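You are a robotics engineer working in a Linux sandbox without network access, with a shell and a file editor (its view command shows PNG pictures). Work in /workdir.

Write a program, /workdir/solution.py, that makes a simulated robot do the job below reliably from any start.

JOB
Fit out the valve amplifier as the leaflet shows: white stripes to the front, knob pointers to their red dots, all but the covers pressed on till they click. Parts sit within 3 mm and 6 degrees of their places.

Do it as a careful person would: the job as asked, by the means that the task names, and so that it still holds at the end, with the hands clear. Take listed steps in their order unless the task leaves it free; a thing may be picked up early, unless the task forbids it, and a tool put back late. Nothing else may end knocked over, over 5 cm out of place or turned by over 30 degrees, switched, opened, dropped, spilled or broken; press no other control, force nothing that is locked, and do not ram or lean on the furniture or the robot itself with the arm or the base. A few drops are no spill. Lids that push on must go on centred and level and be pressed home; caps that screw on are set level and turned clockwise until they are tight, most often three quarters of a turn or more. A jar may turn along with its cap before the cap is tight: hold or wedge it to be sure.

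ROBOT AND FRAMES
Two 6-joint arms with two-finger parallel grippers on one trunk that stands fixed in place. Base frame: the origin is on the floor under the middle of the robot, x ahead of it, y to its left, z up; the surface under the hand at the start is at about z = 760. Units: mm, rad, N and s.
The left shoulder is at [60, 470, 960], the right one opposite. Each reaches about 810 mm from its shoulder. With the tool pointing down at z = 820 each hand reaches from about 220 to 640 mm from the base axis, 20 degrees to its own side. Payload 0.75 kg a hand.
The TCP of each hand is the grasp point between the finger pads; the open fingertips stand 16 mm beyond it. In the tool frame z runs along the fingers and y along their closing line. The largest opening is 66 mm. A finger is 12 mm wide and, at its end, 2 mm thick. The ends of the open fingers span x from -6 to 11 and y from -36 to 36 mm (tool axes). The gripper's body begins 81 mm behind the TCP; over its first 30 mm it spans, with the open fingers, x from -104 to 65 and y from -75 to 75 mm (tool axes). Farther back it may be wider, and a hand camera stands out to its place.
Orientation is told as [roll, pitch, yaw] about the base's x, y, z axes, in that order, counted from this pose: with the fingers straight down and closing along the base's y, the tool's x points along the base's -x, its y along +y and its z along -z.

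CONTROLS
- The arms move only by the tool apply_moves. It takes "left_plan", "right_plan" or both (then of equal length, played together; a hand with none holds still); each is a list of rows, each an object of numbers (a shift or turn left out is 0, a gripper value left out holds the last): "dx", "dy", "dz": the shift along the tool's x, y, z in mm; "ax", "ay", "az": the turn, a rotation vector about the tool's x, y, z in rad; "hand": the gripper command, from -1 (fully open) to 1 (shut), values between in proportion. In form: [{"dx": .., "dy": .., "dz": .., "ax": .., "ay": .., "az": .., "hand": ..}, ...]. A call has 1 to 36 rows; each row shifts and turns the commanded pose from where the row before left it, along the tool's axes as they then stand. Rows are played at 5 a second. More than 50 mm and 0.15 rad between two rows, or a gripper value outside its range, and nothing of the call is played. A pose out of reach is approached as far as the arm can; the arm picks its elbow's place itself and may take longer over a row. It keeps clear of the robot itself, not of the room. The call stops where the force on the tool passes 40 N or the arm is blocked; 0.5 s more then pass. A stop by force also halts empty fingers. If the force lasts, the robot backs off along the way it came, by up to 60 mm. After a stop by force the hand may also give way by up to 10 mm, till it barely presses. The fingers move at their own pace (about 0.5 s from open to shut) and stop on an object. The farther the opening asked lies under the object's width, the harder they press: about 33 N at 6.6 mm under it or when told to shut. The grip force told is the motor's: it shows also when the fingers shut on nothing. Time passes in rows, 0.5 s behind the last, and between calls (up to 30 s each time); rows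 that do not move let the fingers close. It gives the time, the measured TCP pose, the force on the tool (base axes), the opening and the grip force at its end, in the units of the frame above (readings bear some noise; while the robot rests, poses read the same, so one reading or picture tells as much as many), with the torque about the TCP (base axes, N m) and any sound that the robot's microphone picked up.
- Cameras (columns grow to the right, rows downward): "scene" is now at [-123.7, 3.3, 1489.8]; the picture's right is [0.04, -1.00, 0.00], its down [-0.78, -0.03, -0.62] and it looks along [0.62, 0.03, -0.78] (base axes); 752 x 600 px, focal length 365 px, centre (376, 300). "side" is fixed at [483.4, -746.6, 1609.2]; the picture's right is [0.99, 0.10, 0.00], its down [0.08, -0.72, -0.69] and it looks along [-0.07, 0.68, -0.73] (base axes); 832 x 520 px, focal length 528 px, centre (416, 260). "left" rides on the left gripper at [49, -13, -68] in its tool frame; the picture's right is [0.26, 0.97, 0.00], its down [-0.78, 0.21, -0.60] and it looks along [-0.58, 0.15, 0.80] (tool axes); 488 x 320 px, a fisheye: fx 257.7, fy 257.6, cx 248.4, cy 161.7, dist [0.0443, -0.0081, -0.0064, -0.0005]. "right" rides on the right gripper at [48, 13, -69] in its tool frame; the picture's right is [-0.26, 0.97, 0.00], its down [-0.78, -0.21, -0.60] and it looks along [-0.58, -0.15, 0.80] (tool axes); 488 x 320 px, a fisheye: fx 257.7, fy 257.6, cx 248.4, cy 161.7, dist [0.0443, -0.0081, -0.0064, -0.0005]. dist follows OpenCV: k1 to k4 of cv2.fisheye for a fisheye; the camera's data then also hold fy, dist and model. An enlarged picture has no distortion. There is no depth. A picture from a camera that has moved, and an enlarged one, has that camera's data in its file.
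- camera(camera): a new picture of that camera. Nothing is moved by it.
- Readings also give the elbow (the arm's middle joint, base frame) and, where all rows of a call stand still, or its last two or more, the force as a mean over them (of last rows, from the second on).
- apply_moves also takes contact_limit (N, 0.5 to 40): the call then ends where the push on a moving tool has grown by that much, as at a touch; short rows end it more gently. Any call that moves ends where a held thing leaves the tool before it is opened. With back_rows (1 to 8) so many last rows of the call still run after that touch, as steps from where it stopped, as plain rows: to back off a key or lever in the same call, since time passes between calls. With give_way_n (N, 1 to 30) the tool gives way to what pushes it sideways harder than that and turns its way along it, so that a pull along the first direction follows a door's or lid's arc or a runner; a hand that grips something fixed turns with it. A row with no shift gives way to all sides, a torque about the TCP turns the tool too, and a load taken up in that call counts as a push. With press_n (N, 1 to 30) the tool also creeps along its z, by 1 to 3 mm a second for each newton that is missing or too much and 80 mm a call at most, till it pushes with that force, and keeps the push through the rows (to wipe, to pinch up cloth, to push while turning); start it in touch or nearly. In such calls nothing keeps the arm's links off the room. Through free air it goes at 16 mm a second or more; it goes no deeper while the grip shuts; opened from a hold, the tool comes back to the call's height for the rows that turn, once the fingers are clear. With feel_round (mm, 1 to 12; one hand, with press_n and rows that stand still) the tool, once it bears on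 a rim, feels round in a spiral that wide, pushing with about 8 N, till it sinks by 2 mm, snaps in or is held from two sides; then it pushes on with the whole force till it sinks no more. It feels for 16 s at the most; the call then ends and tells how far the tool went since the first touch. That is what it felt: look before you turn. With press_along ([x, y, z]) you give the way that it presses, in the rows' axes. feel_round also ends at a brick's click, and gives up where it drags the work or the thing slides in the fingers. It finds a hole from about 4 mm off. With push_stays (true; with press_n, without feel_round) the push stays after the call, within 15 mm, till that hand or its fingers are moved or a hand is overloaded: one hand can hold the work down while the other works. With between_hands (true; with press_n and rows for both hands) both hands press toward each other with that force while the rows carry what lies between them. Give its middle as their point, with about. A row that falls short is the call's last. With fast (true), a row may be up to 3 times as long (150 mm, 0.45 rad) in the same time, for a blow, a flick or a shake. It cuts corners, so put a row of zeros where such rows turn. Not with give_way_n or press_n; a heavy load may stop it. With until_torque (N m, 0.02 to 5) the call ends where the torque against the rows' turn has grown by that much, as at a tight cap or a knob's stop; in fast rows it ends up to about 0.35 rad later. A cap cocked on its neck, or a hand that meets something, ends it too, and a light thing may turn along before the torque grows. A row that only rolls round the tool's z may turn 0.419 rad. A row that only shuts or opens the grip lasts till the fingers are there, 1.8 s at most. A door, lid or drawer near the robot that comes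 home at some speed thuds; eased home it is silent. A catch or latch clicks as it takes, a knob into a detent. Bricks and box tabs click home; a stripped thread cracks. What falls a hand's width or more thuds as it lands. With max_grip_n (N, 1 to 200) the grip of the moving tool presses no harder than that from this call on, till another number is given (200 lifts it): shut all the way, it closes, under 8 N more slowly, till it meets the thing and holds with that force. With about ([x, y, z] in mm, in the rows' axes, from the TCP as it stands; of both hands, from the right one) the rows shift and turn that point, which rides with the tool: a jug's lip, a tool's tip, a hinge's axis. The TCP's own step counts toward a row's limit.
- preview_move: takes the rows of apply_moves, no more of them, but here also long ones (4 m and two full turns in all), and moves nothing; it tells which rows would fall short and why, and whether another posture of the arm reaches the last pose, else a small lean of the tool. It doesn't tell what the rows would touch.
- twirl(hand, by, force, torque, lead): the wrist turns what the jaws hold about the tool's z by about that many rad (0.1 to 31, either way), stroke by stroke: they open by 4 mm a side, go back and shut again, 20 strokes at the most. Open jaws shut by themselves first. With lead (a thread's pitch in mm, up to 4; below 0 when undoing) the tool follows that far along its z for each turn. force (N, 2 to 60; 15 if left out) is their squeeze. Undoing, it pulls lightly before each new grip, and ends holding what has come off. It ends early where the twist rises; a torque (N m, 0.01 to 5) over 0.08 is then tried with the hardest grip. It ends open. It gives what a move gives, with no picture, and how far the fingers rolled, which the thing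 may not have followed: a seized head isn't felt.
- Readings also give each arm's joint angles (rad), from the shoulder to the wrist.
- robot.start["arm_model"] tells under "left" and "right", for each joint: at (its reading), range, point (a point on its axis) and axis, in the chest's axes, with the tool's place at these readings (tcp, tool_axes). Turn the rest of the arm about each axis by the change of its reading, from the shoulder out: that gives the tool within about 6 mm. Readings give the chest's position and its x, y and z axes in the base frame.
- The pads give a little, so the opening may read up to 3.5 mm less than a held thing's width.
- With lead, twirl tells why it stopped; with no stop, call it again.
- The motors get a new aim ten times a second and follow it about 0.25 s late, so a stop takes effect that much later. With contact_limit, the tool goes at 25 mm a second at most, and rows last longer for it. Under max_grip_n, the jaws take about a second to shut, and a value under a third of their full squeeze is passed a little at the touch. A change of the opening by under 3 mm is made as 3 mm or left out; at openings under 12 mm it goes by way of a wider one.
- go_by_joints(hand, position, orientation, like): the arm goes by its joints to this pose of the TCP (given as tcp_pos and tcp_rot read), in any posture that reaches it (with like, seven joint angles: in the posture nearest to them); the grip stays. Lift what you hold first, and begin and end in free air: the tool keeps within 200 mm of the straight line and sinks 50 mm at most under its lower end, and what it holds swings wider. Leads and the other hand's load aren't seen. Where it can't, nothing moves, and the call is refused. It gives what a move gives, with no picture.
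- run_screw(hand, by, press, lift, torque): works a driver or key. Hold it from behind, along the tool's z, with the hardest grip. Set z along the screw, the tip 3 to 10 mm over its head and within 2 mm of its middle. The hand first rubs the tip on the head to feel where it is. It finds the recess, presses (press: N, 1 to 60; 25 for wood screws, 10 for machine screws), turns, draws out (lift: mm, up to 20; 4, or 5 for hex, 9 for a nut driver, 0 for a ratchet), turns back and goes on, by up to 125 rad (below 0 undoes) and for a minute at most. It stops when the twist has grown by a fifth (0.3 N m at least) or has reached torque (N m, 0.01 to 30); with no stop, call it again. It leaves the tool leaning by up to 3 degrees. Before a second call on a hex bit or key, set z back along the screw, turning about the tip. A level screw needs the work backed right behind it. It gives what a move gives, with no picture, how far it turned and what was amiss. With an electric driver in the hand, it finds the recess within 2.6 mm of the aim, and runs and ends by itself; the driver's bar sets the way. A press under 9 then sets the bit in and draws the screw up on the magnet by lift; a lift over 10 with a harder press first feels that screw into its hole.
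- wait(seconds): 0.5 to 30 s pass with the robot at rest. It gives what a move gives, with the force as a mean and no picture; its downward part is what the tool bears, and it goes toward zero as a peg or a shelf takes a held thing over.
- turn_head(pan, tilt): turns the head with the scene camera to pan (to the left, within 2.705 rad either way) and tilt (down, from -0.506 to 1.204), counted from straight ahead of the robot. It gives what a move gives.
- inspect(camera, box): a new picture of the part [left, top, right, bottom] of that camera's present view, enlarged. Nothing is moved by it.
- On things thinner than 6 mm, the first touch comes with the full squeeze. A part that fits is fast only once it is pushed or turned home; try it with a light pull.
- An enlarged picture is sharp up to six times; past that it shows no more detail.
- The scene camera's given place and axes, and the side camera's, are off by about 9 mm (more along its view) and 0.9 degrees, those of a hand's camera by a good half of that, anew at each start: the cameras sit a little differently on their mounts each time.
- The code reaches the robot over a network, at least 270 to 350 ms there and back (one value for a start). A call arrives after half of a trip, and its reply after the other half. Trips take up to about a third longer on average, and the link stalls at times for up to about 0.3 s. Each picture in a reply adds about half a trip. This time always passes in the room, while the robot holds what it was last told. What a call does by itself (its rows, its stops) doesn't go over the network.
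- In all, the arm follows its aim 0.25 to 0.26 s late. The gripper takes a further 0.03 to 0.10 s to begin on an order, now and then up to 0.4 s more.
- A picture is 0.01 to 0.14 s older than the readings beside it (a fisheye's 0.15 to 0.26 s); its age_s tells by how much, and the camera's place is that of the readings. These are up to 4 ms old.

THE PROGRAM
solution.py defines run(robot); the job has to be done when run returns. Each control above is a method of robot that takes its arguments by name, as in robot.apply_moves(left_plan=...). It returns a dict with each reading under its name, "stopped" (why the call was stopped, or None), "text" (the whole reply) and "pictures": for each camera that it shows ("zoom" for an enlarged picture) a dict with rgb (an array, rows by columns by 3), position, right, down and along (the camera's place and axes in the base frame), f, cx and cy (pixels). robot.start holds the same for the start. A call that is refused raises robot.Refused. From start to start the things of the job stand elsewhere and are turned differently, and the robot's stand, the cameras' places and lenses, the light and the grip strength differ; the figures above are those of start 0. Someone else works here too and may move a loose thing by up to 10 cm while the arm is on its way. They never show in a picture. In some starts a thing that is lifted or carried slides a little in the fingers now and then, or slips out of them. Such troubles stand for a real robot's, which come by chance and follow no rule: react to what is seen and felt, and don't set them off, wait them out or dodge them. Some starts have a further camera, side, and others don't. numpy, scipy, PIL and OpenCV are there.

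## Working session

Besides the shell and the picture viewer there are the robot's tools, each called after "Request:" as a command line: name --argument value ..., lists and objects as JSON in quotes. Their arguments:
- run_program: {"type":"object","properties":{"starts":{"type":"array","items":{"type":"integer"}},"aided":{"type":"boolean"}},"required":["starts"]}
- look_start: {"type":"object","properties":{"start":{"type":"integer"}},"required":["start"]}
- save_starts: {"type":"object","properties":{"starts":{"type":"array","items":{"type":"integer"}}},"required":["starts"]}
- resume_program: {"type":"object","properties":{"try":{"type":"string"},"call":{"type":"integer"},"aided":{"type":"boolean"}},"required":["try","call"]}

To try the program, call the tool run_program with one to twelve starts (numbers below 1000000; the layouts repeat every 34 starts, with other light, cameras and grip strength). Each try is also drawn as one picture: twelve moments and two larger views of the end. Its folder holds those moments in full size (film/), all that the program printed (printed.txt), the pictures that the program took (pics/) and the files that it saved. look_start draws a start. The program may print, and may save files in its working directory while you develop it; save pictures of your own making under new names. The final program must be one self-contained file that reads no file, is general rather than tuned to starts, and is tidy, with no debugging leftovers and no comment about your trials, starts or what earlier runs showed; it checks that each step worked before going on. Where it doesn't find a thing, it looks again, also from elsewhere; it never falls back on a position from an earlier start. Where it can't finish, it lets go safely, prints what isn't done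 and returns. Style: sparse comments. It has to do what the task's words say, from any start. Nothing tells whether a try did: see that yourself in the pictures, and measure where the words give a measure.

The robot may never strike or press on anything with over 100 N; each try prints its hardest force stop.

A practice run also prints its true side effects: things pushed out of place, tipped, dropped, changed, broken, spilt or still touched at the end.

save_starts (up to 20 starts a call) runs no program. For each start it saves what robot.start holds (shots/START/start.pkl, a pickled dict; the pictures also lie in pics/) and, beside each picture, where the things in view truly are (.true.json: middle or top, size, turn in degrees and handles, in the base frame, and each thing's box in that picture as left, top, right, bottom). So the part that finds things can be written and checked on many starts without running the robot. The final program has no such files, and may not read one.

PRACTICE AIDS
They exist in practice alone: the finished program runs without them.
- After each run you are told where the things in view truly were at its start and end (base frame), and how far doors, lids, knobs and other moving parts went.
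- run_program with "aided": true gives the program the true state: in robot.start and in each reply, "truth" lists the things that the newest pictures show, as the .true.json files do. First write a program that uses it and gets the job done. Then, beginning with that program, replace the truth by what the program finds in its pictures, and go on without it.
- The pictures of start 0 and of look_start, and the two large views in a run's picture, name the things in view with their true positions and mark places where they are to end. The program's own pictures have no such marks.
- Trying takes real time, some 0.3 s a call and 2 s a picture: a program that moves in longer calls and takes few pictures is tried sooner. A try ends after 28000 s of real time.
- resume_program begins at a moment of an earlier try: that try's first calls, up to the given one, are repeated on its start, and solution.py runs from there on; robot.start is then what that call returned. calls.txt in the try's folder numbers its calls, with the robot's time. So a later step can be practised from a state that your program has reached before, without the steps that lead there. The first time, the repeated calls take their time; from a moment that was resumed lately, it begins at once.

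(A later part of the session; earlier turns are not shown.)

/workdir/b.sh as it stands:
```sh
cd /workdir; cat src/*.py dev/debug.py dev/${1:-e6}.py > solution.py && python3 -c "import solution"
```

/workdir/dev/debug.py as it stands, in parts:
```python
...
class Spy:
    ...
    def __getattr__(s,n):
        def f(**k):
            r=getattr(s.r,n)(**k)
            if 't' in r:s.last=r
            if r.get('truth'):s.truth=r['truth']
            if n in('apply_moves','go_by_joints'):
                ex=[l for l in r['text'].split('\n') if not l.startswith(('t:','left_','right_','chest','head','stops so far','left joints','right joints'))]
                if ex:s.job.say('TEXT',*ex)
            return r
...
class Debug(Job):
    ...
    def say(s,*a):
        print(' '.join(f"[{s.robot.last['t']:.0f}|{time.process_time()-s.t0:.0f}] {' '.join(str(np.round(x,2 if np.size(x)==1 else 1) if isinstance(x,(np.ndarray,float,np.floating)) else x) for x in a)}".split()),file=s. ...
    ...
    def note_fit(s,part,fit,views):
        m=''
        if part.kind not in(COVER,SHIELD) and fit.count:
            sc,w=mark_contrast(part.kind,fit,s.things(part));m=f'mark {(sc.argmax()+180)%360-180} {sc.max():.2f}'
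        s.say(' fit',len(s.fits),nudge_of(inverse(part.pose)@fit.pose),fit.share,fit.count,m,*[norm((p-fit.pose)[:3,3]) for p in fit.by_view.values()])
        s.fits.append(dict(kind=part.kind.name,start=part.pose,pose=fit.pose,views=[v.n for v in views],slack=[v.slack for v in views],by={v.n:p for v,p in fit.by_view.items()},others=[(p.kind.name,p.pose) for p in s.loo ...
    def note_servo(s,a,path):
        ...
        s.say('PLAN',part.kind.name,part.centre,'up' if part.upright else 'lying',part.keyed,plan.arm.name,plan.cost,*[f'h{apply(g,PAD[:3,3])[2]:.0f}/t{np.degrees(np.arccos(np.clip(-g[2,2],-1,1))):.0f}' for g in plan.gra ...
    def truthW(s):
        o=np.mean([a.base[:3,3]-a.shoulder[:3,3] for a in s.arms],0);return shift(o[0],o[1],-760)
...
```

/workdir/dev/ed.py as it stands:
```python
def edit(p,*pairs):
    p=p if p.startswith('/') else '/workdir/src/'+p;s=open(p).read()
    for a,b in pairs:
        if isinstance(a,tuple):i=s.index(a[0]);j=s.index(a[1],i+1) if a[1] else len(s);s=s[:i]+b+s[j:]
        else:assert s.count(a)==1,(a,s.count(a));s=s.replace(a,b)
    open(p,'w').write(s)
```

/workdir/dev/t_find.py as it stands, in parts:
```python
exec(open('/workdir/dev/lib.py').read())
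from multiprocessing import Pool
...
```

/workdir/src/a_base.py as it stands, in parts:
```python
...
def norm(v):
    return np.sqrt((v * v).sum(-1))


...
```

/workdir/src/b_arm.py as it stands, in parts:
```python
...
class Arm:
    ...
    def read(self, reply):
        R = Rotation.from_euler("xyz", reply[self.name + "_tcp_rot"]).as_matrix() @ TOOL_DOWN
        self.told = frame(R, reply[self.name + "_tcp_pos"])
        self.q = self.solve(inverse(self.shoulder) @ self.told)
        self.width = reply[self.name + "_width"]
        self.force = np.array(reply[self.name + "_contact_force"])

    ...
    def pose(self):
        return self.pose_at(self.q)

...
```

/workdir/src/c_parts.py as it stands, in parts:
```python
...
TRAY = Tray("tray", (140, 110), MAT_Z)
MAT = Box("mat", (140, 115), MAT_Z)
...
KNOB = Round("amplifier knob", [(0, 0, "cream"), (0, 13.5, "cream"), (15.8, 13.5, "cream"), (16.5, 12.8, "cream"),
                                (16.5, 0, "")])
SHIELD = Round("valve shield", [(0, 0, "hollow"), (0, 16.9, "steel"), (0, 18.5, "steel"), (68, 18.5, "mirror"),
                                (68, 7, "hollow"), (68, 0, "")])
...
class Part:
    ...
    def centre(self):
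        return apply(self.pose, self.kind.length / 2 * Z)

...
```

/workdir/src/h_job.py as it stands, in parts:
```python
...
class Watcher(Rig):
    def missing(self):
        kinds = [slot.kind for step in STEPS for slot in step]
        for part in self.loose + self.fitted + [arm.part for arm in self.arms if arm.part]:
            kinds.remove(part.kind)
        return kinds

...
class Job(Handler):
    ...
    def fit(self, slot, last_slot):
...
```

```bash
cd /workdir && cat src/h_job.py
```

```text
# ---------------------------------------------------------------- keeping track of the parts

WORK_AREA = plane_grid(10 * X, (240, 560), CELL)
ANY_PART = [block(shift(), (-200, 250), (-550, 550), (0, 115))]
PAD = shift(PAD_X, 0, 8)
FINGERTIPS = np.array([PAD_X, 0, 16])


class Watcher(Rig):
    def missing(self):
        kinds = [slot.kind for step in STEPS for slot in step]
        for part in self.loose + self.fitted + [arm.part for arm in self.arms if arm.part]:
            kinds.remove(part.kind)
        return kinds

    def overview(self):
        self.park(*self.arms)
        return [self.look(None, np.array([10, y, 30.0]), 380) for y in (310, -290)]

    def still_there(self, part, views):
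        fit = fit_edges(part.kind, part.pose, views, self.things(part), shift(*part.centre), (3, 3, 0.3, 1, 1, 4))
        self.note_still(part, fit)  #dbg
        if fit.count < 50:
            return True
        if fit.share > 0.25 and not part.upright and norm((fit.pose - part.pose)[:3, 3]) > 3:
            part.pose = fit.pose
        return fit.share > 0.22 and norm((fit.pose - part.pose)[:3, 3]) < 5

    def survey(self, needed):
        """Checks that the loose parts lie where they did, and searches for those that don't."""
        views, known = self.overview(), len(self.loose)
        self.loose = [part for part in self.loose if self.still_there(part, views)]
        if len(self.loose) == known and needed not in self.missing():
            return
        for arm in self.arms:
            ground = plane_grid(np.array([0, 290 * arm.side, 30]), (140, 140), 35).reshape(-1, 3)
            views += self.look_around(arm, ground, 260, 8, self.things(), ANY_PART)
            self.travel(arm, PARK, ANY_PART)
        self.mats = [Part(kind, find_mat(kind, side, views, self.things(*self.mats)).pose) for kind, side in ((TRAY, 1), (MAT, -1))]
        self.loose += find_parts(views, self.missing(), self.things(), WORK_AREA)
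        self.note_survey(views)  #dbg

    def study(self, part):
        """Looks at a lying part from nearby, to tell its ends apart and to find its mark."""
        arm, solids = self.arms[int(part.centre[1] < 0)], self.things(part)
        views = [self.look(None, part.centre, 200)]
        views[0].slack = 2.0
        axis = apply(part.pose, np.linspace(0, part.kind.length, 5)[:, None] * Z)
        views += self.look_around(arm, axis, 160, 4, solids, zoom=(part.centre, part.kind.length + 70))
        sighting = polish(part.kind, part.pose, views, solids)
        self.note_fit(part, sighting.fit, views)  #dbg
        if sighting.fit.share < 0.25:
            self.loose.remove(part)
            raise Setback("the part is no longer there")
        part.forget_mark()
        adopt_fit(part, sighting.fit, solids)
        self.say("study", sighting.score, part.keyed, part.closed_end)  #dbg

    def measure(self, part, cameras, axes, spread):
        """Fits the part to new pictures; cameras maps each arm (None: the scene) to how far it may be off.

        Tells whether its mark was seen, or None if the part wasn't.
        """
        views = []
        for arm, slack in cameras.items():
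            views.append(self.look(arm, part.centre, 0.6 * part.kind.length + 60 if arm else 200))
            views[-1].slack = slack
        solids, fits = self.things(part), []
        for wider in (1, 2.5, 4):
            if not fits or fits[-1].share < 0.36:
                fits.append(fit_edges(part.kind, part.pose, views, solids, axes, wider * np.array(spread)))
        fit = fits[np.argmax([each.share - 0.03 * i for i, each in enumerate(fits)])]
        self.note_fit(part, fit, views)  #dbg
        return adopt_fit(part, fit, solids) if fit.share > 0.27 else None

    def holding(self, arm, kind):
        return abs(arm.width + 1.5 - 2 * kind.radius) < 3.5 or kind is RECTIFIER and 26 < arm.width < 36

    def check_hold(self, arm, trust_scene=False):
        """Measures how the part lies in the hand; tells whether its mark was seen."""
        part = arm.part
        if not self.holding(arm, part.kind):
            raise Setback("the part slipped out")
        part.pose = arm.pose @ arm.hold
        cameras = {arm: 0.8, None: 0.2} if trust_scene else {arm: 0.3, None: 1.5}
        marked = self.measure(part, cameras, arm.pose @ PAD, (2, 1.2, 2, 1.5, 5, 1.5))
        if marked is None:
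            raise Setback("the part is not where the hand took it")
        arm.hold = inverse(arm.pose) @ part.pose
        return marked


# ---------------------------------------------------------------- handling the parts

def axis_change(kind, before, after):
    """The least motion that takes a part from one pose to another, ignoring a round part's spin."""
    if kind is COVER:
        return after @ inverse(before)
    swing = Rotation.from_rotvec(np.cross(before[:3, 2], after[:3, 2])).as_matrix()
    return frame(swing, after[:3, 3] - swing @ before[:3, 3])


def centred(kind, hold):
    """The pose that a part takes in the tool's frame as the fingers shut on it."""
    pivot = apply(hold, apply(inverse(hold), PAD[:3, 3]) * Z)
    if kind is COVER:
        face = hold[:3, abs(hold[1, :3]).argmax()]
        swing = np.cross(face * np.sign(face[1]), Y)
    else:
        swing = np.cross(hold[:3, 2], unit(hold[:3, 2] * [1, 0, 1]))
    return shift(*pivot * [1, 0, 1]) @ nudge(np.r_[0, 0, 0, 100 * swing]) @ shift(*-pivot) @ hold


def top_of(part):
    return max(solid.surface(6)[:, 2].max() for solid in part.solids())


class Handler(Watcher):
    def grasp(self, arm, part, grasp):
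        """Comes down on a part that stands or lies free, and shuts the fingers on it."""
        solids = self.obstacles(part)
        purpose = min(("pick", "tight pick"), key=lambda each: pick_costs(arm, part, grasp[None], solids, each)[0])
        tool, before = part.pose @ grasp, part.pose
        up, over = way_out(tool), top_of(part) - tool[2, 3]
        self.park(self.other(arm))
        self.grip(arm, opening_for(part.kind, purpose))
        self.travel(arm, arm.joints_for(moved(tool, up * max(35, over + 28))))
        spread = (3, 3, 1, 1, 1, 5) if part.upright else (3, 3, 1, 3, 3, 6)
        if self.measure(part, {arm: 0.1, None: 2.0}, shift(*part.centre), spread) is None:
            self.loose = [each for each in self.loose if each is not part]
            raise Setback("the part is no longer there")
        planned, tool = tool, axis_change(part.kind, before, part.pose) @ tool
        if norm((tool - planned)[:3, 3]) > 6:
            raise Setback("the part has moved")
        self.glide(arm, moved(tool, up * max(12, over + 19)))
        self.glide(arm, tool, 6, free=False, contact_limit=18)
        self.say("pick", purpose, nudge_of(inverse(tool) @ arm.pose), arm.force)  #dbg
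        if norm((arm.pose - tool)[:3, 3]) < 5:
            self.settle(arm, tool, within=1.3, tries=2)
            self.grip(arm, 0)
        self.say("width", arm.width)  #dbg
        if not self.holding(arm, part.kind):
            part.failures += 1
            self.grip(arm, opening_for(part.kind, purpose))
            self.glide(arm, moved(arm.pose, 45 * up))
            raise Setback("the grasp failed")
        self.loose, self.fitted = ([each for each in parts if each is not part] for parts in (self.loose, self.fitted))
        arm.part, arm.hold = part, centred(part.kind, inverse(arm.pose) @ part.pose)

    def pick(self, arm, part, grasp):
        self.grasp(arm, part, grasp)
        self.glide(arm, moved(arm.pose, 30 * way_out(arm.pose)), 6)
        self.check_hold(arm)

    def release(self, arm, among):
        part = arm.part
        arm.part, part.pose = None, arm.pose @ arm.hold
        among.append(part)
        self.grip(arm, opening_for(part.kind, "place"))
        self.glide(arm, moved(arm.pose, max(30, top_of(part) - arm.pose[2, 3] + 28) * way_out(arm.pose)))

    def hand_over(self, giver, grasp, meeting):
        part, taker = giver.part, self.other(giver)
        opening = opening_for(part.kind, "handover")
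        self.park(taker)
        self.travel(giver, giver.joints_for(meeting @ inverse(giver.hold)))
        self.grip(taker, opening)
        self.travel(taker, taker.joints_for(meeting @ grasp @ shift(z=-STAND_OFF)))
        part.pose = giver.pose @ giver.hold
        if not self.holding(giver, part.kind):
            raise Setback("the part slipped out")
        if self.measure(part, {taker: 0.1, giver: 1.5, None: 1.5}, giver.pose @ PAD, (2, 2, 2, 2, 5, 2)) is None:
            raise Setback("the part is not where the hand took it")
        giver.hold = inverse(giver.pose) @ part.pose
        tool = axis_change(part.kind, meeting, part.pose) @ meeting @ grasp
        self.glide(taker, tool @ shift(z=-28))
        self.glide(taker, tool, 6, free=False, contact_limit=22)
        self.say("meet", nudge_of(inverse(tool) @ taker.pose))  #dbg
        if norm((taker.pose - tool)[:3, 3]) < 7:
            self.settle(taker, tool, within=1.3, weights=1, tries=2)
            self.grip(taker, 0)
        self.say("widths", giver.width, taker.width)  #dbg
        keeper, leaver = (taker, giver) if self.holding(taker, part.kind) else (giver, taker)
        hold = centred(part.kind, inverse(keeper.pose) @ giver.pose @ giver.hold)
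        keeper.part, keeper.hold, leaver.part = part, hold, None
        self.grip(leaver, opening)
        self.glide(leaver, leaver.pose @ shift(z=-STAND_OFF))
        self.park(leaver)
        self.check_hold(keeper)

    def lower(self, arm, slot):
        """Lowers the held part into a slot, feeling for the way in; tells whether its mark was seen last."""
        def tool(height):
            return shift(*offset[:2], height) @ slot.pose @ inverse(arm.hold)

        offsets = np.r_[np.zeros((2, 3)), 1.5 * circle(np.arange(6) * PI / 3), 3 * circle(np.arange(8) * PI / 4)]
        offset = offsets[0]
        self.park(self.other(arm))
        self.travel(arm, arm.joints_for(tool(slot.entry + 16)))
        self.clicked = False
        for attempt, offset in enumerate(offsets):
            if attempt in (0, 1, 2, 8):
                marked = self.check_hold(arm, trust_scene=abs(slot.pose[1, 3]) < 135)
                change = nudge_of(inverse(arm.pose) @ tool(slot.entry + 16))
                if norm(change[:3]) > 15 or norm(change[3:]) > 20 or joint_margin(arm.joints_for(tool(0))) < -0.05:
                    raise Setback("the part sits in the hand otherwise than planned")
            self.glide(arm, tool(slot.entry + 6), 5)
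            self.settle(arm, tool(slot.entry + 3), arm.hold[:3, 3], within=0.7, weights=(1, 1, 0.3), tries=4)
            if not slot.entry:
                break
            self.glide(arm, tool(slot.entry - 4.5), 2.5, free=False)
            self.say("probe", attempt, nudge_of(inverse(shift(z=slot.entry) @ slot.pose) @ arm.pose @ arm.hold), arm.force)  #dbg
            if (arm.pose @ arm.hold - slot.pose)[2, 3] < slot.entry - 2.7:
                break
            self.glide(arm, tool(slot.entry + 14), 5)
        else:
            raise Setback("it would not go in")
        self.glide(arm, tool(1 if slot.entry else 0), 4, free=False, contact_limit=20)
        self.say("down", nudge_of(inverse(slot.pose) @ arm.pose @ arm.hold), arm.force)  #dbg
        return marked

    def press(self, arm, point, forces=(8, 16, 23, 29, 35, 41, 46, 51)):
        """Pushes this point of the tool straight down with growing force until something clicks."""
        start, trim = arm.pose, 0
        for force in forces:
            q = arm.joints_for(shift(z=arm.pose[2, 3] - start[2, 3]) @ start)
            trim = trim + 0.6 * (q - arm.q)
            load = arm.load_from(q, point, force * Z)
            arm.heading = np.clip(-load / 0.3, -1, 1)
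            done = self.play(arm, arm.rows(np.linspace(arm.aim, q + trim - arm.lag(q, load), 4)[1:]))
            self.note_press(arm, force, start)  #dbg
            if self.clicked or not done or norm(arm.force) > 35 or norm((arm.pose - start)[:3, 3] * [1, 1, 0.6]) > 4:
                break
        arm.heading = np.zeros(6)
        self.play(arm, arm.rows(np.linspace(arm.aim, arm.q - arm.lag(arm.q), 4)[1:]))

    def push_home(self, part):
        """Presses on the top of a part that stands in its place."""
        opening = 22 if part.kind is SHIELD else 13
        tilts = np.repeat([0, 0.12, -0.12, 0.25, -0.25], 24)
        tools = (shift(*part.pose[:2, 3], top_of(part)) @ turn(2, np.arange(120) * PI / 12) @ turn(1, PI + tilts)
                 @ shift(*-FINGERTIPS))
        costs = np.array([access_costs(arm, tools, 25, opening, self.obstacles(part)) + 20 * abs(tilts)
                          + norm(arm.base[:2, 3] - part.centre[:2]) / 200 for arm in self.arms])
        if costs.min() == np.inf:
            raise Setback("its top is out of reach")
        arm, tool = self.arms[costs.min(1).argmin()], tools[costs.min(0).argmin()]
        self.grip(arm, opening)
        self.travel(arm, arm.joints_for(moved(tool, 25 * Z)))
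        self.settle(arm, moved(tool, 5 * Z), FINGERTIPS, weights=(1, 1, 0.3))
        self.glide(arm, tool, 2.5, free=False)
        self.press(arm, FINGERTIPS)
        self.glide(arm, moved(tool, 30 * Z))

    def twist(self, part, slot):
        """Turns a part that stands in its place until its mark points the right way."""
        angle = np.clip(-yaw_error(part, slot), -1.7, 1.7)
        solids, choices = self.obstacles(part), []
        for arm in self.arms:
            poses, costs = pick_options(arm, part, solids)
            costs = costs + 10 * (1 + poses[:, 2, 2])
            for share in (0.25, 0.5, 0.75, 1):
                turned = turn(2, share * angle) @ poses
                costs += pick_costs(arm, part, turned, solids, "place") / 4
                costs[abs(arm.joints_for(part.pose @ turned) - arm.joints_for(part.pose @ poses)).max(1) > 2.5] = np.inf
            choices += [(cost, arm, pose) for cost, pose in zip(costs, poses) if cost < np.inf]
        if not choices:
            raise Setback("there is no room to turn it")
        _, arm, grasp = min(choices, key=lambda choice: choice[0])
        self.grasp(arm, part, grasp)
        turns = turn(2, np.linspace(0, angle, int(abs(angle) / 0.06) + 3)[1:])
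        self.follow(arm, arm.joints_for(arm.pose @ arm.hold @ turns @ inverse(arm.hold)), free=False)
        self.release(arm, self.fitted)

    def set_aside(self, arm, keep_free=()):
        slot = resting_place(arm, self.mats, self.obstacles(), keep_free)
        if slot is None:
            raise Setback("there is no room to put the part down")
        self.say("ASIDE", arm.part.kind.name, slot.pose[:3, 3], slot.entry)  #dbg
        self.lower(arm, slot)
        self.release(arm, self.loose)


def yaw_error(part, slot):
    turned = inverse(slot.pose) @ part.pose
    return 0.0 if part.kind in (COVER, SHIELD) else np.arctan2(turned[1, 0], turned[0, 0])


# ---------------------------------------------------------------- the job

ATTEMPTS = 12


class Job(Handler):
    def planner(self, slot):
        return Planner(self.arms, slot, self.obstacles(), self.scene.pose[:3, 3], self.rng)

    def holder(self):
        return next((arm for arm in self.arms if arm.part), None)

    def options(self, part, *without):
        return {arm: start for arm in self.arms if len((start := pick_options(arm, part, self.obstacles(part, *without))).costs)}

    def choose(self, slot, last_slot):
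        """The loose part that suits this slot best, as against the step's last slot."""
        planners = [self.planner(slot), self.planner(last_slot)]

        def rank(part):
            starts = self.options(part)
            here, there = (min((min(planner.direct(arm, start).cost, start.costs.min() + 8) for arm, start in starts.items()),
                               default=500) for planner in planners)
            return here - 0.8 * there + 3 * part.failures

        parts = [part for part in self.loose if part.kind is slot.kind]
        if not parts:
            raise Setback("the part was not found")
        return min(parts, key=rank)

    def make_room(self, part):
        """Moves away a neighbour that keeps the fingers from the part."""
        near = [each for each in self.loose if each is not part and norm(each.centre - part.centre) < 110]
        free = {each: starts for each in near if (starts := self.options(each))}
        for count in (1, 2, 3):
            choices = []
            for group in combinations(near, count):
                if free.keys() & group and (starts := self.options(part, *group)):
                    cost, _, grasp = cheapest(starts)
                    cost += 6 / sum(len(start.costs) for start in starts.values())
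                    cost += sum(3 * each.failures + 4 * (not each.upright) for each in group)
                    choices += [(cost + cheapest(free[each])[0], each, grasp) for each in group if each in free]
            if choices:
                _, blocker, grasp = min(choices, key=lambda choice: choice[0])
                tool = part.pose @ grasp
                needed = [s for rise in (0, 15) for s in gripper_solids(moved(tool, rise * way_out(tool)), 2 * part.kind.radius, 13)]
                _, arm, grasp = cheapest(free[blocker])
                self.say("BLOCKER", count, blocker.kind.name, blocker.centre)  #dbg
                blocker.failures += 1
                self.pick(arm, blocker, grasp)
                self.set_aside(arm, needed)
                return
        raise Setback("the fingers cannot get at the part")

    def fetch(self, slot, last_slot):
        """Picks up a part for the slot, after clearing the way to it."""
        for _ in range(5):
            self.survey(slot.kind)
            part = self.choose(slot, last_slot)
            if not part.upright:
                self.study(part)
            starts = self.options(part)
            if plan := self.planner(slot).plan(starts, part.keyed):
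                self.note_plan(part, plan)  #dbg
                self.pick(plan.arm, part, plan.grasps[0])
                return
            if starts:
                _, arm, grasp = cheapest(starts)
                self.pick(arm, part, grasp)
                self.set_aside(arm)
            else:
                self.make_room(part)
        raise Setback("the fingers cannot get at the part")

    def deliver(self, slot):
        """Brings the held part into the slot, from hand to hand where it has to be held another way."""
        planner, part = self.planner(slot), self.holder().part
        for _ in range(6):
            arm = self.holder()
            for _ in range(3):
                if not part.keyed and (q := planner.showing(arm, inverse(arm.hold))) is not None:
                    self.travel(arm, q)
                    self.check_hold(arm)
            held = inverse(arm.hold)[None]
            plan = planner.plan({arm: Grasps(held, np.zeros(1))}, part.keyed)
            if plan is None:
                break
            self.note_plan(part, plan)  #dbg
            if plan.meeting is not None:
                self.hand_over(arm, plan.grasps[1], plan.meeting)
                continue
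            marked = self.lower(arm, slot._replace(pose=seat_poses(slot)[planner.place_costs(arm, held).argmin()]))
            if part.kind is COVER or not marked:
                self.press(arm, arm.hold[:3, 3], (4,))
            elif not self.clicked:
                self.press(arm, arm.hold[:3, 3])
            self.release(arm, self.fitted)
            return part
        raise Setback("no way to its place was found")

    def finish(self, part, slot):
        """Looks at the part in its place, and turns and presses it until it sits right."""
        for _ in range(6):
            self.park(*self.arms)
            part.pose = slot.pose @ turn(2, yaw_error(part, slot))
            marked = self.measure(part, {None: 0.1}, slot.pose, (0.4, 0.4, 2, 0.5, 0.5, 1))
            offset = (part.pose - slot.pose)[:3, 3]
            self.say("CHECK", part.kind.name, marked, self.clicked, offset, np.degrees(yaw_error(part, slot)))  #dbg
            if marked is None or norm(offset[:2]) > 3:
                self.fitted.remove(part)
                raise Setback("the part is not in its place")
            if not marked or abs(yaw_error(part, slot)) > np.radians(3.5):
                self.twist(part, slot)
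            elif offset[2] > 2 or not (self.clicked or part.kind is COVER):
                self.push_home(part)
            else:
                return
        raise Setback("the part does not sit right")

    def recover(self, let_go):
        for arm in self.arms:
            if arm.part and not self.holding(arm, arm.part.kind):
                arm.part = None
        if let_go and self.holder():
            with suppress(Setback):
                self.set_aside(self.holder())

    def fit(self, slot, last_slot):
        part = None
        for attempt in range(1, ATTEMPTS + 1):
            try:
                if part not in self.fitted:
                    if self.holder() and self.holder().part.kind is not slot.kind:
                        self.set_aside(self.holder())
                    if not self.holder():
                        self.fetch(slot, last_slot)
                    part = self.deliver(slot)
                return self.finish(part, slot)
            except Setback as setback:
                self.say("SETBACK", slot.kind.name, setback)  #dbg
                self.recover(let_go=attempt % 3 == 0)
                if attempt == ATTEMPTS:
                    raise
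```

```bash
cd /workdir; cat dev/lib.py
```

```text
import glob,pickle,sys,os,time
for f in sorted(glob.glob('/workdir/src/*.py'))+['/workdir/dev/debug.py']: exec(compile(open(f).read(),f,'exec'))
np.set_printoptions(precision=2,suppress=True,linewidth=200)
KINDS_BY={k.name:k for k in(COVER,CAPACITOR,RECTIFIER,POWER,DRIVER,KNOB,SHIELD)}
START0=pickle.load(open('/workdir/shots/0/start.pkl','rb'))
class Entry(dict):
    def __missing__(e,k):
        assert k=='v',k
        if 'jpg' in e['pic']:e['pic']['rgb']=cv2.imdecode(e['pic']['jpg'],1)
        v=e['v']=View(e['pic']);v.pose=e['pose'];v.camera=e['cam']
        for a,T,w,q in zip(e['A'],e['tools'],e['widths'],e['qs']):
            h=gripper_solids(T,w+2);v.robot+=h[:1] if a.name==e['cam'] else h+arm_solids(a,q)
        return v
def load(run):
    D=pickle.load(open(f'/workdir/runs/{run}/log.pkl','rb'));D['A']=[Arm(n,START0) for n in('left','right')]
    for a,x in zip(D['A'],D['arms']):a.base,a.offsets,a.mount=x;a.q=PARK;a.restart(a.links(PARK)[-1])
    D['log']=[Entry(e,A=D['A']) for e in D['log']]
    return D
def survey_of(D):return [e['v'] for e in D['log'] if e['tag']=='survey' or 'survey_views' in e['tag']]
def sheet(ims,n,name,w=None):
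    if w:ims=[cv2.resize(i,(w,int(w*i.shape[0]/i.shape[1])),interpolation=cv2.INTER_AREA) for i in ims]
    H=max(i.shape[0] for i in ims);W=max(i.shape[1] for i in ims)
    ims=[np.pad(i,((0,H-i.shape[0]),(0,W-i.shape[1]),(0,0))) for i in ims];ims+=[ims[0]*0]*(-len(ims)%n)
    cv2.imwrite('/workdir/v/'+name,np.vstack([np.hstack(ims[i:i+n]) for i in range(0,len(ims),n)])[:,:,::-1].clip(0,255).astype('u1'))
def overlay(v,items,solids=[],crop=None,out=400):
    im=v.rgb;o=np.zeros(2);k=1
    if crop is not None:
        c,size=crop;uv=v.project(c);h=size/2/norm(c-v.pose[:3,3])*v.focal[0];o=uv-h;k=out/2/h
        im=cv2.warpAffine(im,np.array([[k,0,-o[0]*k],[0,k,-o[1]*k]]),(out,out),flags=cv2.INTER_CUBIC)
    im=np.ascontiguousarray(im.clip(0,255).astype('u1'))
    for kind,pose in items:
        p=apply(pose,kind.outline(apply(inverse(pose),v.pose[:3,3]))[0]);p=p[in_sight(v,p,solids)]
        for u in (v.project(p)-o)*k:cv2.circle(im,tuple(int(x*8) for x in u),6,(0,255,0),-1,cv2.LINE_AA,3)
    return im
sys.path.insert(0,'/workdir/dev');import kin
def plot(series,w=620,h=330,title='',line=False):
    im=np.full((h,w,3),255,'u1');P=np.concatenate([np.c_[x,y] for x,y in series]);lo,hi=P.min(0),P.max(0);d=(hi-lo)*.06+1e-9;lo,hi=lo-d,hi+d
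    f=lambda x,y:(int((x-lo[0])/(hi[0]-lo[0])*w),int(h-(y-lo[1])/(hi[1]-lo[1])*h))
    for ax in(0,1):
        st=10**np.floor(np.log10((hi-lo)[ax]/3));st*=5 if (hi-lo)[ax]/st>20 else 2 if (hi-lo)[ax]/st>10 else 1
        for v in np.arange(np.ceil(lo[ax]/st),hi[ax]/st)*st:
            a,b=(f(v,lo[1]),f(v,hi[1])) if ax==0 else (f(lo[0],v),f(hi[0],v));cv2.line(im,a,b,(220,220,220));cv2.putText(im,f'{v:g}',(a[0]+1,a[1]-2),0,.35,(0,0,0))
    for (x,y),c in zip(series,[(220,0,0),(0,0,220),(0,160,0),(220,140,0),(160,0,160),(0,160,160),(0,0,0),(120,120,120)]*5):
        for i,p in enumerate(zip(x,y)):
            cv2.circle(im,f(*p),2,c,-1)
            if line and i:cv2.line(im,f(x[i-1],y[i-1]),f(*p),c)
    cv2.putText(im,title,(40,14),0,.5,(0,0,0));cv2.rectangle(im,(0,0),(w-1,h-1),(0,0,0));return im
def fitpics(D,i,out=330,size=None,which='by'):
    f=D['fits'][i];k=KINDS_BY[f['kind']];S=CHASSIS+[s for n,p in f['others'] for s in KINDS_BY[n].solids(p)];c=apply(f['pose'],k.length/2*Z)
    return [overlay(D['log'][n]['v'],[(k,f['by'].get(n,f['pose']) if which=='by' else f[which])] if which else [],S,(c,size or k.length+30),out) for n in f['views']]
def socket_offsets(v,search=6):
    out=[];step=.25;g=plane_grid(0,10.6,step)
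    tp=(np.clip((norm(g[:,:,None]-PIN_HOLES).min(2)-1.5)/.8+.5,0,1)*(0.35+0.65*np.clip((norm(g)-4.2)/1.5+0.5,0,1))).astype('f4')
    for i,s in enumerate(SOCKETS):
        if not v.inside(v.project(s+PIN_HOLES)).all():continue
        sc=cv2.matchTemplate(v.sample(v.green,plane_grid(s,10.6+search,step)),tp,cv2.TM_CCOEFF_NORMED);a,b=np.unravel_index(sc.argmax(),sc.shape)
        if sc[a,b]>.75:out.append((i,(np.array([a,b])-(len(sc)-1)/2)*step))
    return out
def recal(D):
    "old logs: take joint angles from the pictures' told poses and calibrate again"
    for k,a in enumerate(D['A']):
        E=[e for e in D['log'] if e['cam']==a.name]
        M=np.array([inverse(a.shoulder@a.links(e['qs'][k])[-1])@e['v'].told for e in E]);m=M[0]@nudge(np.median([nudge_of(inverse(M[0])@x) for x in M],0));S=[]
        for e in E:
            e['q2']=a.solve(inverse(a.shoulder)@e['v'].told@inverse(m))
            if (e['tag']=='cal' or 'calibrate_arm' in e['tag']) and (mk:=locate_camera(e['v'])):S.append((e['q2'],e['v'],*mk))
        a.res=calibrate(a,S,shift(*a.base[:2,3],199.9),m)
        for e in E:
            T=a.pose_at(e['q2']);e['v'].pose=T@a.mount;e['v'].robot=gripper_solids(T,e['widths'][k]+2)[:1]
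def sv(n):
    S=pickle.load(open(f'/workdir/sv/{n}.pkl','rb'));V=[]
    for pic,pose,cam,robot in S['views']:
        if 'jpg' in pic:pic['rgb']=cv2.imdecode(pic['jpg'],1)
        v=View(pic);v.pose,v.camera,v.robot=pose,cam,robot;V.append(v)
    P=[]
    for name,pose,keyed,share,truth in S['parts']:p=Part(KINDS_BY[name],pose);p.keyed,p.share,p.truth=keyed,share,truth;P.append(p)
    A=[Arm(n,START0) for n in('left','right')]
    for a,x in zip(A,S['arms']):a.base,a.offsets,a.mount=x;a.q=PARK;a.restart(a.links(PARK)[-1])
    return V,P,A
SV=sorted(int(os.path.basename(f)[:-4]) for f in glob.glob('/workdir/sv/*.pkl'))
def found(n):
    D=pickle.load(open(f'/workdir/sv/{n}.found','rb'));F=[]
    for k,T,keyed in D['parts']:F.append(Part(KINDS_BY[k],T));F[-1].keyed=keyed
    return F,[Part(k,T) for k,T in zip((TRAY,MAT),D['mats'])]
def topmap(F,M,labels={},k=1.4):
    c=M[0].centre;im=np.full((int(330*k),int(270*k),3),255,'u1');f=lambda p:np.stack([(c[1]+140-p[...,1])*k,(c[0]+160-p[...,0])*k],-1).astype('i4')
    for s in M[0].solids():cv2.polylines(im,[cv2.convexHull(f(s.surface(3 if s.radius else 50)))],True,(150,100,40),1)
    for p in F:
        col={CAPACITOR:(60,90,255),DRIVER:(230,40,40),RECTIFIER:(160,100,20)}.get(p.kind,(90,90,90))
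        for s in p.solids():cv2.polylines(im,[cv2.convexHull(f(s.surface(3)))],True,col,2)
    for p,t in labels.items():cv2.putText(im,t,tuple(map(int,f(p.centre)-[14,-4])),0,.45,(0,0,0),1)
    return im
```

```bash
cd /workdir && python3 - <<'E'
exec(open('dev/ed.py').read())
edit('/workdir/dev/debug.py',
("if n in('apply_moves','go_by_joints'):","if n in('apply_moves','go_by_joints','wait'):"),
("if ex:s.job.say('TEXT',*ex)","if ex:s.job.say('TEXT',n[:4],*[l[:110] for l in ex])"),
("for p in s.loose+s.fitted if p is not part]))","for p in s.loose+s.fitted+s.mats if p is not part]))"),
("    def truthW(s):","""    def note_still(s,part,fit):
        d=norm((fit.pose-part.pose)[:3,3]);s.extra.setdefault('still',[]).append((part.kind.name,part.pose,fit.pose,fit.share,fit.count,len(s.log)))
        if fit.count>=50 and (fit.share<.24 or d>4):s.say('STILL?',part.kind.name,part.centre,fit.share,fit.count,d)
    def note_survey(s,views):
        s.extra.setdefault('surveys',[]).append(dict(views=[v.n for v in views],loose=[(p.kind.name,p.pose) for p in s.loose],fitted=[(p.kind.name,p.pose) for p in s.fitted],mats=[p.pose for p in s.mats]))
        s.say('SURVEY missing',*[k.name for k in s.missing()],'min',min([p.score for p in s.loose if hasattr(p,'score')],default=0.),'mats',*[np.r_[m.centre[:2],np.degrees(np.arctan2(m.pose[1,0],m.pose[0,0]))] for m in s.mats])
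    def truthW(s):"""))
edit('/workdir/dev/lib.py',("DRIVER,KNOB,SHIELD)}","DRIVER,KNOB,SHIELD,TRAY,MAT)}"))
E
sh b.sh && echo ok
```

```text
ok
```

Request:
run_program --starts '[0,2,5,6,8,13]'

```text
start 0: the program did not end by itself; ended at 749 s after 395 calls; force stops 0; side effects: none; picture: runs/025_start0/film.png
truly, at the start (base frame, mm): transformer cover middle [468.0, -145.0, 792.0], turned -88.0 degrees; transformer cover middle [473.0, -255.0, 792.0], turned -88.0 degrees; power valve middle [276.0, 414.0, 811.0], turned -82.0 degrees; power valve middle [379.0, 355.0, 811.0], turned -82.0 degrees; power valve middle [389.0, 284.0, 811.0], turned -82.0 degrees; power valve middle [473.0, 368.0, 811.0], turned -82.0 degrees; driver valve middle [295.0, 271.0, 799.0], turned -82.0 degrees; driver valve middle [370.0, 427.0, 799.0], turned -82.0 degrees; rectifier valve middle [483.0, 297.0, 817.0], turned -82.0 degrees; capacitor middle [251.0, 337.0, 783.0], turned -51.0 degrees; capacitor middle [320.0, 346.0, 783.0], turned 100.0 degrees; valve shield middle [362.0, -170.0, 786.0], turned -157.0 degrees; valve shield middle [373.0, -318.0, 786.0], turned 60.0 degrees; amplifier knob middle [296.0, -140.0, 776.0], turned -107.0 degrees; amplifier knob middle [286.0, -208.0, 776.0], turned -88.0 degrees; amplifier knob middle [289.0, -278.0, 776.0], turned -88.0 degrees
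truly, at the end (base frame, mm): transformer cover middle [446.0, -28.0, 828.0], turned 90.0 degrees; transformer cover middle [447.0, 179.0, 828.0], turned -180.0 degrees; power valve middle [276.0, 414.0, 811.0], turned -82.0 degrees; power valve middle [379.0, 355.0, 811.0], turned -82.0 degrees; power valve middle [389.0, 284.0, 811.0], turned -82.0 degrees; power valve middle [473.0, 368.0, 811.0], turned -82.0 degrees; driver valve middle [295.0, 271.0, 799.0], turned -82.0 degrees; driver valve middle [370.0, 427.0, 799.0], turned -82.0 degrees; rectifier valve middle [483.0, 297.0, 817.0], turned -82.0 degrees; capacitor middle [447.0, 28.0, 837.0], turned -90.0 degrees; capacitor middle [317.0, 346.0, 783.0], turned -174.0 degrees; valve shield middle [361.0, -167.0, 787.0], turned 121.0 degrees; valve shield middle [379.0, -275.0, 787.0], turned 82.0 degrees; amplifier knob middle [296.0, -140.0, 776.0], turned -107.0 degrees; amplifier knob middle [286.0, -208.0, 776.0], turned -88.0 degrees; amplifier knob middle [289.0, -278.0, 776.0], turned -88.0 degrees

start 2: the program ran to its end; ended at 1855 s after 1122 calls; force stops 0; side effects: none; picture: runs/025_start2/film.png
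truly, at the start (base frame, mm): transformer cover middle [584.0, -256.0, 792.0], turned -93.0 degrees; transformer cover middle [578.0, -366.0, 792.0], turned -93.0 degrees; power valve middle [393.0, 343.0, 811.0], turned -94.0 degrees; power valve middle [484.0, 265.0, 811.0], turned -94.0 degrees; power valve middle [479.0, 194.0, 811.0], turned -94.0 degrees; power valve middle [578.0, 259.0, 811.0], turned -94.0 degrees; driver valve middle [384.0, 200.0, 799.0], turned -94.0 degrees; driver valve middle [488.0, 337.0, 799.0], turned -94.0 degrees; rectifier valve middle [574.0, 188.0, 817.0], turned -94.0 degrees; capacitor middle [543.0, 334.0, 783.0], turned 137.0 degrees; capacitor middle [444.0, 335.0, 783.0], turned -9.0 degrees; valve shield middle [452.0, -218.0, 786.0], turned -68.0 degrees; valve shield middle [480.0, -297.0, 786.0], turned 11.0 degrees; amplifier knob middle [400.0, -230.0, 776.0], turned -93.0 degrees; amplifier knob middle [378.0, -303.0, 776.0], turned 92.0 degrees; amplifier knob middle [392.0, -370.0, 776.0], turned -93.0 degrees
truly, at the end (base frame, mm): transformer cover middle [546.0, 79.0, 828.0], turned 0.0 degrees; transformer cover middle [547.0, -128.0, 828.0], turned 90.0 degrees; power valve middle [480.0, -56.0, 847.0], turned -90.0 degrees; power valve middle [480.0, 68.0, 847.0], turned -89.0 degrees; power valve middle [480.0, 6.0, 847.0], turned -90.0 degrees; power valve middle [480.0, -118.0, 847.0], turned -91.0 degrees; driver valve middle [416.0, 28.0, 835.0], turned -90.0 degrees; driver valve middle [416.0, -78.0, 835.0], turned -90.0 degrees; rectifier valve middle [547.0, -25.0, 853.0], turned -90.0 degrees; capacitor middle [547.0, -72.0, 837.0], turned -89.0 degrees; capacitor middle [547.0,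 22.0, 837.0], turned -90.0 degrees; valve shield middle [416.0, 28.0, 838.0], turned -120.0 degrees; valve shield middle [416.0, -78.0, 838.0], turned -116.0 degrees; amplifier knob middle [414.0, -133.0, 816.0], turned -89.0 degrees; amplifier knob middle [414.0, 83.0, 816.0], turned -90.0 degrees; amplifier knob middle [414.0, -25.0, 816.0], turned -89.0 degrees

start 5: the program did not end by itself; ended at 1774 s after 1119 calls; force stops 0; side effects: amp can0 is still touched; picture: runs/025_start5/film.png
truly, at the start (base frame, mm): transformer cover middle [573.0, -313.0, 792.0], turned -92.0 degrees; transformer cover middle [569.0, -423.0, 792.0], turned -92.0 degrees; power valve middle [381.0, 286.0, 811.0], turned -90.0 degrees; power valve middle [477.0, 214.0, 811.0], turned -90.0 degrees; power valve middle [477.0, 142.0, 811.0], turned -90.0 degrees; power valve middle [552.0, 246.0, 783.0], turned 101.0 degrees; driver valve middle [367.0, 171.0, 783.0], turned 123.0 degrees; driver valve middle [476.0, 286.0, 799.0], turned -90.0 degrees; rectifier valve middle [572.0, 143.0, 817.0], turned -90.0 degrees; capacitor middle [382.0, 214.0, 801.0], turned -90.0 degrees; capacitor middle [571.0, 287.0, 801.0], turned -90.0 degrees; valve shield middle [426.0, -448.0, 786.0], turned 67.0 degrees; valve shield middle [498.0, -402.0, 786.0], turned 13.0 degrees; amplifier knob middle [380.0, -278.0, 776.0], turned -68.0 degrees; amplifier knob middle [386.0, -362.0, 776.0], turned -92.0 degrees; amplifier knob middle [366.0, -415.0, 776.0], turned -31.0 degrees
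truly, at the end (base frame, mm): transformer cover middle [547.0, 29.0, 828.0], turned 0.0 degrees; transformer cover middle [547.0, -178.0, 828.0], turned 90.0 degrees; power valve middle [480.0, -106.0, 847.0], turned -89.0 degrees; power valve middle [480.0, 18.0, 847.0], turned -90.0 degrees; power valve middle [480.0, -44.0, 847.0], turned -90.0 degrees; power valve middle [480.0, -168.0, 847.0], turned -90.0 degrees; driver valve middle [416.0, -128.0, 835.0], turned -90.0 degrees; driver valve middle [416.0, -22.0, 835.0], turned -89.0 degrees; rectifier valve middle [547.0, -75.0, 853.0], turned -90.0 degrees; capacitor middle [547.0, -122.0, 837.0], turned -90.0 degrees; capacitor middle [547.0, -28.0, 837.0], turned -91.0 degrees; valve shield middle [414.0, -20.0, 898.0], turned -98.0 degrees; valve shield middle [498.0, -402.0, 787.0], turned -129.0 degrees; amplifier knob middle [414.0, -75.0, 816.0], turned -89.0 degrees; amplifier knob middle [414.0, -183.0, 816.0], turned -92.0 degrees; amplifier knob middle [414.0, 33.0, 816.0], turned -89.0 degrees

start 6: the program ran to its end; ended at 2320 s after 1371 calls; force stops 0; side effects: none; picture: runs/025_start6/film.png
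truly, at the start (base frame, mm): transformer cover middle [470.0, -205.0, 792.0], turned -90.0 degrees; transformer cover middle [456.0, -303.0, 792.0], turned 85.0 degrees; power valve middle [293.0, 366.0, 811.0], turned -87.0 degrees; power valve middle [348.0, 320.0, 783.0], turned 147.0 degrees; power valve middle [395.0, 226.0, 811.0], turned -87.0 degrees; power valve middle [486.0, 303.0, 811.0], turned -87.0 degrees; driver valve middle [300.0, 222.0, 799.0], turned -87.0 degrees; driver valve middle [387.0, 370.0, 799.0], turned -87.0 degrees; rectifier valve middle [490.0, 231.0, 817.0], turned -87.0 degrees; capacitor middle [342.0, 363.0, 783.0], turned -42.0 degrees; capacitor middle [453.0, 365.0, 783.0], turned 4.0 degrees; valve shield middle [374.0, -238.0, 786.0], turned 32.0 degrees; valve shield middle [380.0, -330.0, 802.0], turned -90.0 degrees; amplifier knob middle [285.0, -190.0, 776.0], turned -90.0 degrees; amplifier knob middle [289.0, -242.0, 776.0], turned -99.0 degrees; amplifier knob middle [285.0, -330.0, 776.0], turned -90.0 degrees
truly, at the end (base frame, mm): transformer cover middle [447.0, -79.0, 828.0], turned -90.0 degrees; transformer cover middle [447.0, 129.0, 828.0], turned 90.0 degrees; power valve middle [380.0, 56.0, 847.0], turned -90.0 degrees; power valve middle [380.0, 118.0, 847.0], turned -90.0 degrees; power valve middle [380.0, -6.0, 847.0], turned -90.0 degrees; power valve middle [380.0, -68.0, 847.0], turned -89.0 degrees; driver valve middle [316.0, -28.0, 835.0], turned -90.0 degrees; driver valve middle [316.0, 78.0, 835.0], turned -90.0 degrees; rectifier valve middle [447.0, 25.0, 853.0], turned -90.0 degrees; capacitor middle [447.0, 72.0, 837.0], turned -90.0 degrees; capacitor middle [447.0, -22.0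, 837.0], turned -90.0 degrees; valve shield middle [316.0, 78.0, 838.0], turned 170.0 degrees; valve shield middle [316.0, -28.0, 838.0], turned 104.0 degrees; amplifier knob middle [314.0, 133.0, 816.0], turned -89.0 degrees; amplifier knob middle [314.0, 25.0, 816.0], turned -91.0 degrees; amplifier knob middle [314.0, -83.0, 816.0], turned -89.0 degrees

start 8: the program ran to its end; ended at 1931 s after 1196 calls; force stops 0; side effects: none; picture: runs/025_start8/film.png
truly, at the start (base frame, mm): transformer cover middle [516.0, -194.0, 792.0], turned -88.0 degrees; transformer cover middle [519.0, -303.0, 792.0], turned -88.0 degrees; power valve middle [330.0, 384.0, 811.0], turned -88.0 degrees; power valve middle [428.0, 316.0, 811.0], turned -88.0 degrees; power valve middle [430.0, 244.0, 811.0], turned -88.0 degrees; power valve middle [522.0, 319.0, 811.0], turned -88.0 degrees; driver valve middle [335.0, 240.0, 799.0], turned -88.0 degrees; driver valve middle [425.0, 388.0, 799.0], turned -88.0 degrees; rectifier valve middle [525.0, 247.0, 817.0], turned -88.0 degrees; capacitor middle [380.0, 317.0, 783.0], turned 52.0 degrees; capacitor middle [546.0, 375.0, 783.0], turned 113.0 degrees; valve shield middle [394.0, -231.0, 786.0], turned -34.0 degrees; valve shield middle [412.0, -298.0, 786.0], turned -10.0 degrees; amplifier knob middle [315.0, -182.0, 776.0], turned -92.0 degrees; amplifier knob middle [332.0, -254.0, 776.0], turned -88.0 degrees; amplifier knob middle [334.0, -324.0, 776.0], turned -88.0 degrees
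truly, at the end (base frame, mm): transformer cover middle [497.0, 128.0, 828.0], turned 0.0 degrees; transformer cover middle [496.0, -79.0, 828.0], turned -180.0 degrees; power valve middle [430.0, 118.0, 847.0], turned -90.0 degrees; power valve middle [430.0, -68.0, 847.0], turned -90.0 degrees; power valve middle [430.0, 56.0, 847.0], turned -91.0 degrees; power valve middle [430.0, -6.0, 847.0], turned -91.0 degrees; driver valve middle [366.0, 78.0, 835.0], turned -90.0 degrees; driver valve middle [366.0, -28.0, 835.0], turned -90.0 degrees; rectifier valve middle [497.0, 25.0, 853.0], turned -90.0 degrees; capacitor middle [497.0, -22.0, 837.0], turned -90.0 degrees; capacitor middle [497.0, 72.0, 837.0], turned -90.0 degrees; valve shield middle [366.0, -28.0, 838.0], turned -94.0 degrees; valve shield middle [366.0, 78.0, 838.0], turned -79.0 degrees; amplifier knob middle [364.0, -83.0, 816.0], turned -90.0 degrees; amplifier knob middle [364.0, 133.0, 816.0], turned -93.0 degrees; amplifier knob middle [364.0, 25.0, 816.0], turned -88.0 degrees

start 13: the program ran to its end; ended at 2358 s after 1401 calls; force stops 1, the hardest at 40 N; side effects: none; picture: runs/025_start13/film.png
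truly, at the start (base frame, mm): transformer cover middle [573.0, -237.0, 792.0], turned -91.0 degrees; transformer cover middle [572.0, -347.0, 792.0], turned -91.0 degrees; power valve middle [382.0, 315.0, 811.0], turned -85.0 degrees; power valve middle [483.0, 252.0, 811.0], turned -85.0 degrees; power valve middle [489.0, 180.0, 811.0], turned -85.0 degrees; power valve middle [577.0, 260.0, 811.0], turned -85.0 degrees; driver valve middle [394.0, 172.0, 799.0], turned -85.0 degrees; driver valve middle [476.0, 323.0, 799.0], turned -85.0 degrees; rectifier valve middle [584.0, 188.0, 817.0], turned -85.0 degrees; capacitor middle [391.0, 277.0, 783.0], turned 68.0 degrees; capacitor middle [527.0, 344.0, 783.0], turned 15.0 degrees; valve shield middle [456.0, -301.0, 786.0], turned -29.0 degrees; valve shield middle [482.0, -361.0, 802.0], turned -91.0 degrees; amplifier knob middle [388.0, -220.0, 776.0], turned -91.0 degrees; amplifier knob middle [388.0, -290.0, 776.0], turned -91.0 degrees; amplifier knob middle [387.0, -360.0, 776.0], turned -91.0 degrees
truly, at the end (base frame, mm): transformer cover middle [547.0, -129.0, 828.0], turned 0.0 degrees; transformer cover middle [546.0, 78.0, 828.0], turned -90.0 degrees; power valve middle [480.0, 6.0, 847.0], turned -90.0 degrees; power valve middle [480.0, -56.0, 847.0], turned -90.0 degrees; power valve middle [479.0, 68.0, 847.0], turned -90.0 degrees; power valve middle [480.0, -118.0, 847.0], turned -90.0 degrees; driver valve middle [416.0, 28.0, 835.0], turned -90.0 degrees; driver valve middle [416.0, -78.0, 835.0], turned -89.0 degrees; rectifier valve middle [547.0, -25.0, 853.0], turned -90.0 degrees; capacitor middle [547.0, 22.0, 837.0], turned -90.0 degrees; capacitor middle [547.0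, -72.0, 837.0], turned -90.0 degrees; valve shield middle [416.0, 28.0, 838.0], turned -75.0 degrees; valve shield middle [416.0, -78.0, 838.0], turned -1.0 degrees; amplifier knob middle [414.0, -25.0, 816.0], turned -89.0 degrees; amplifier knob middle [413.0, 83.0, 816.0], turned -90.0 degrees; amplifier knob middle [414.0, -133.0, 816.0], turned -89.0 degrees
```

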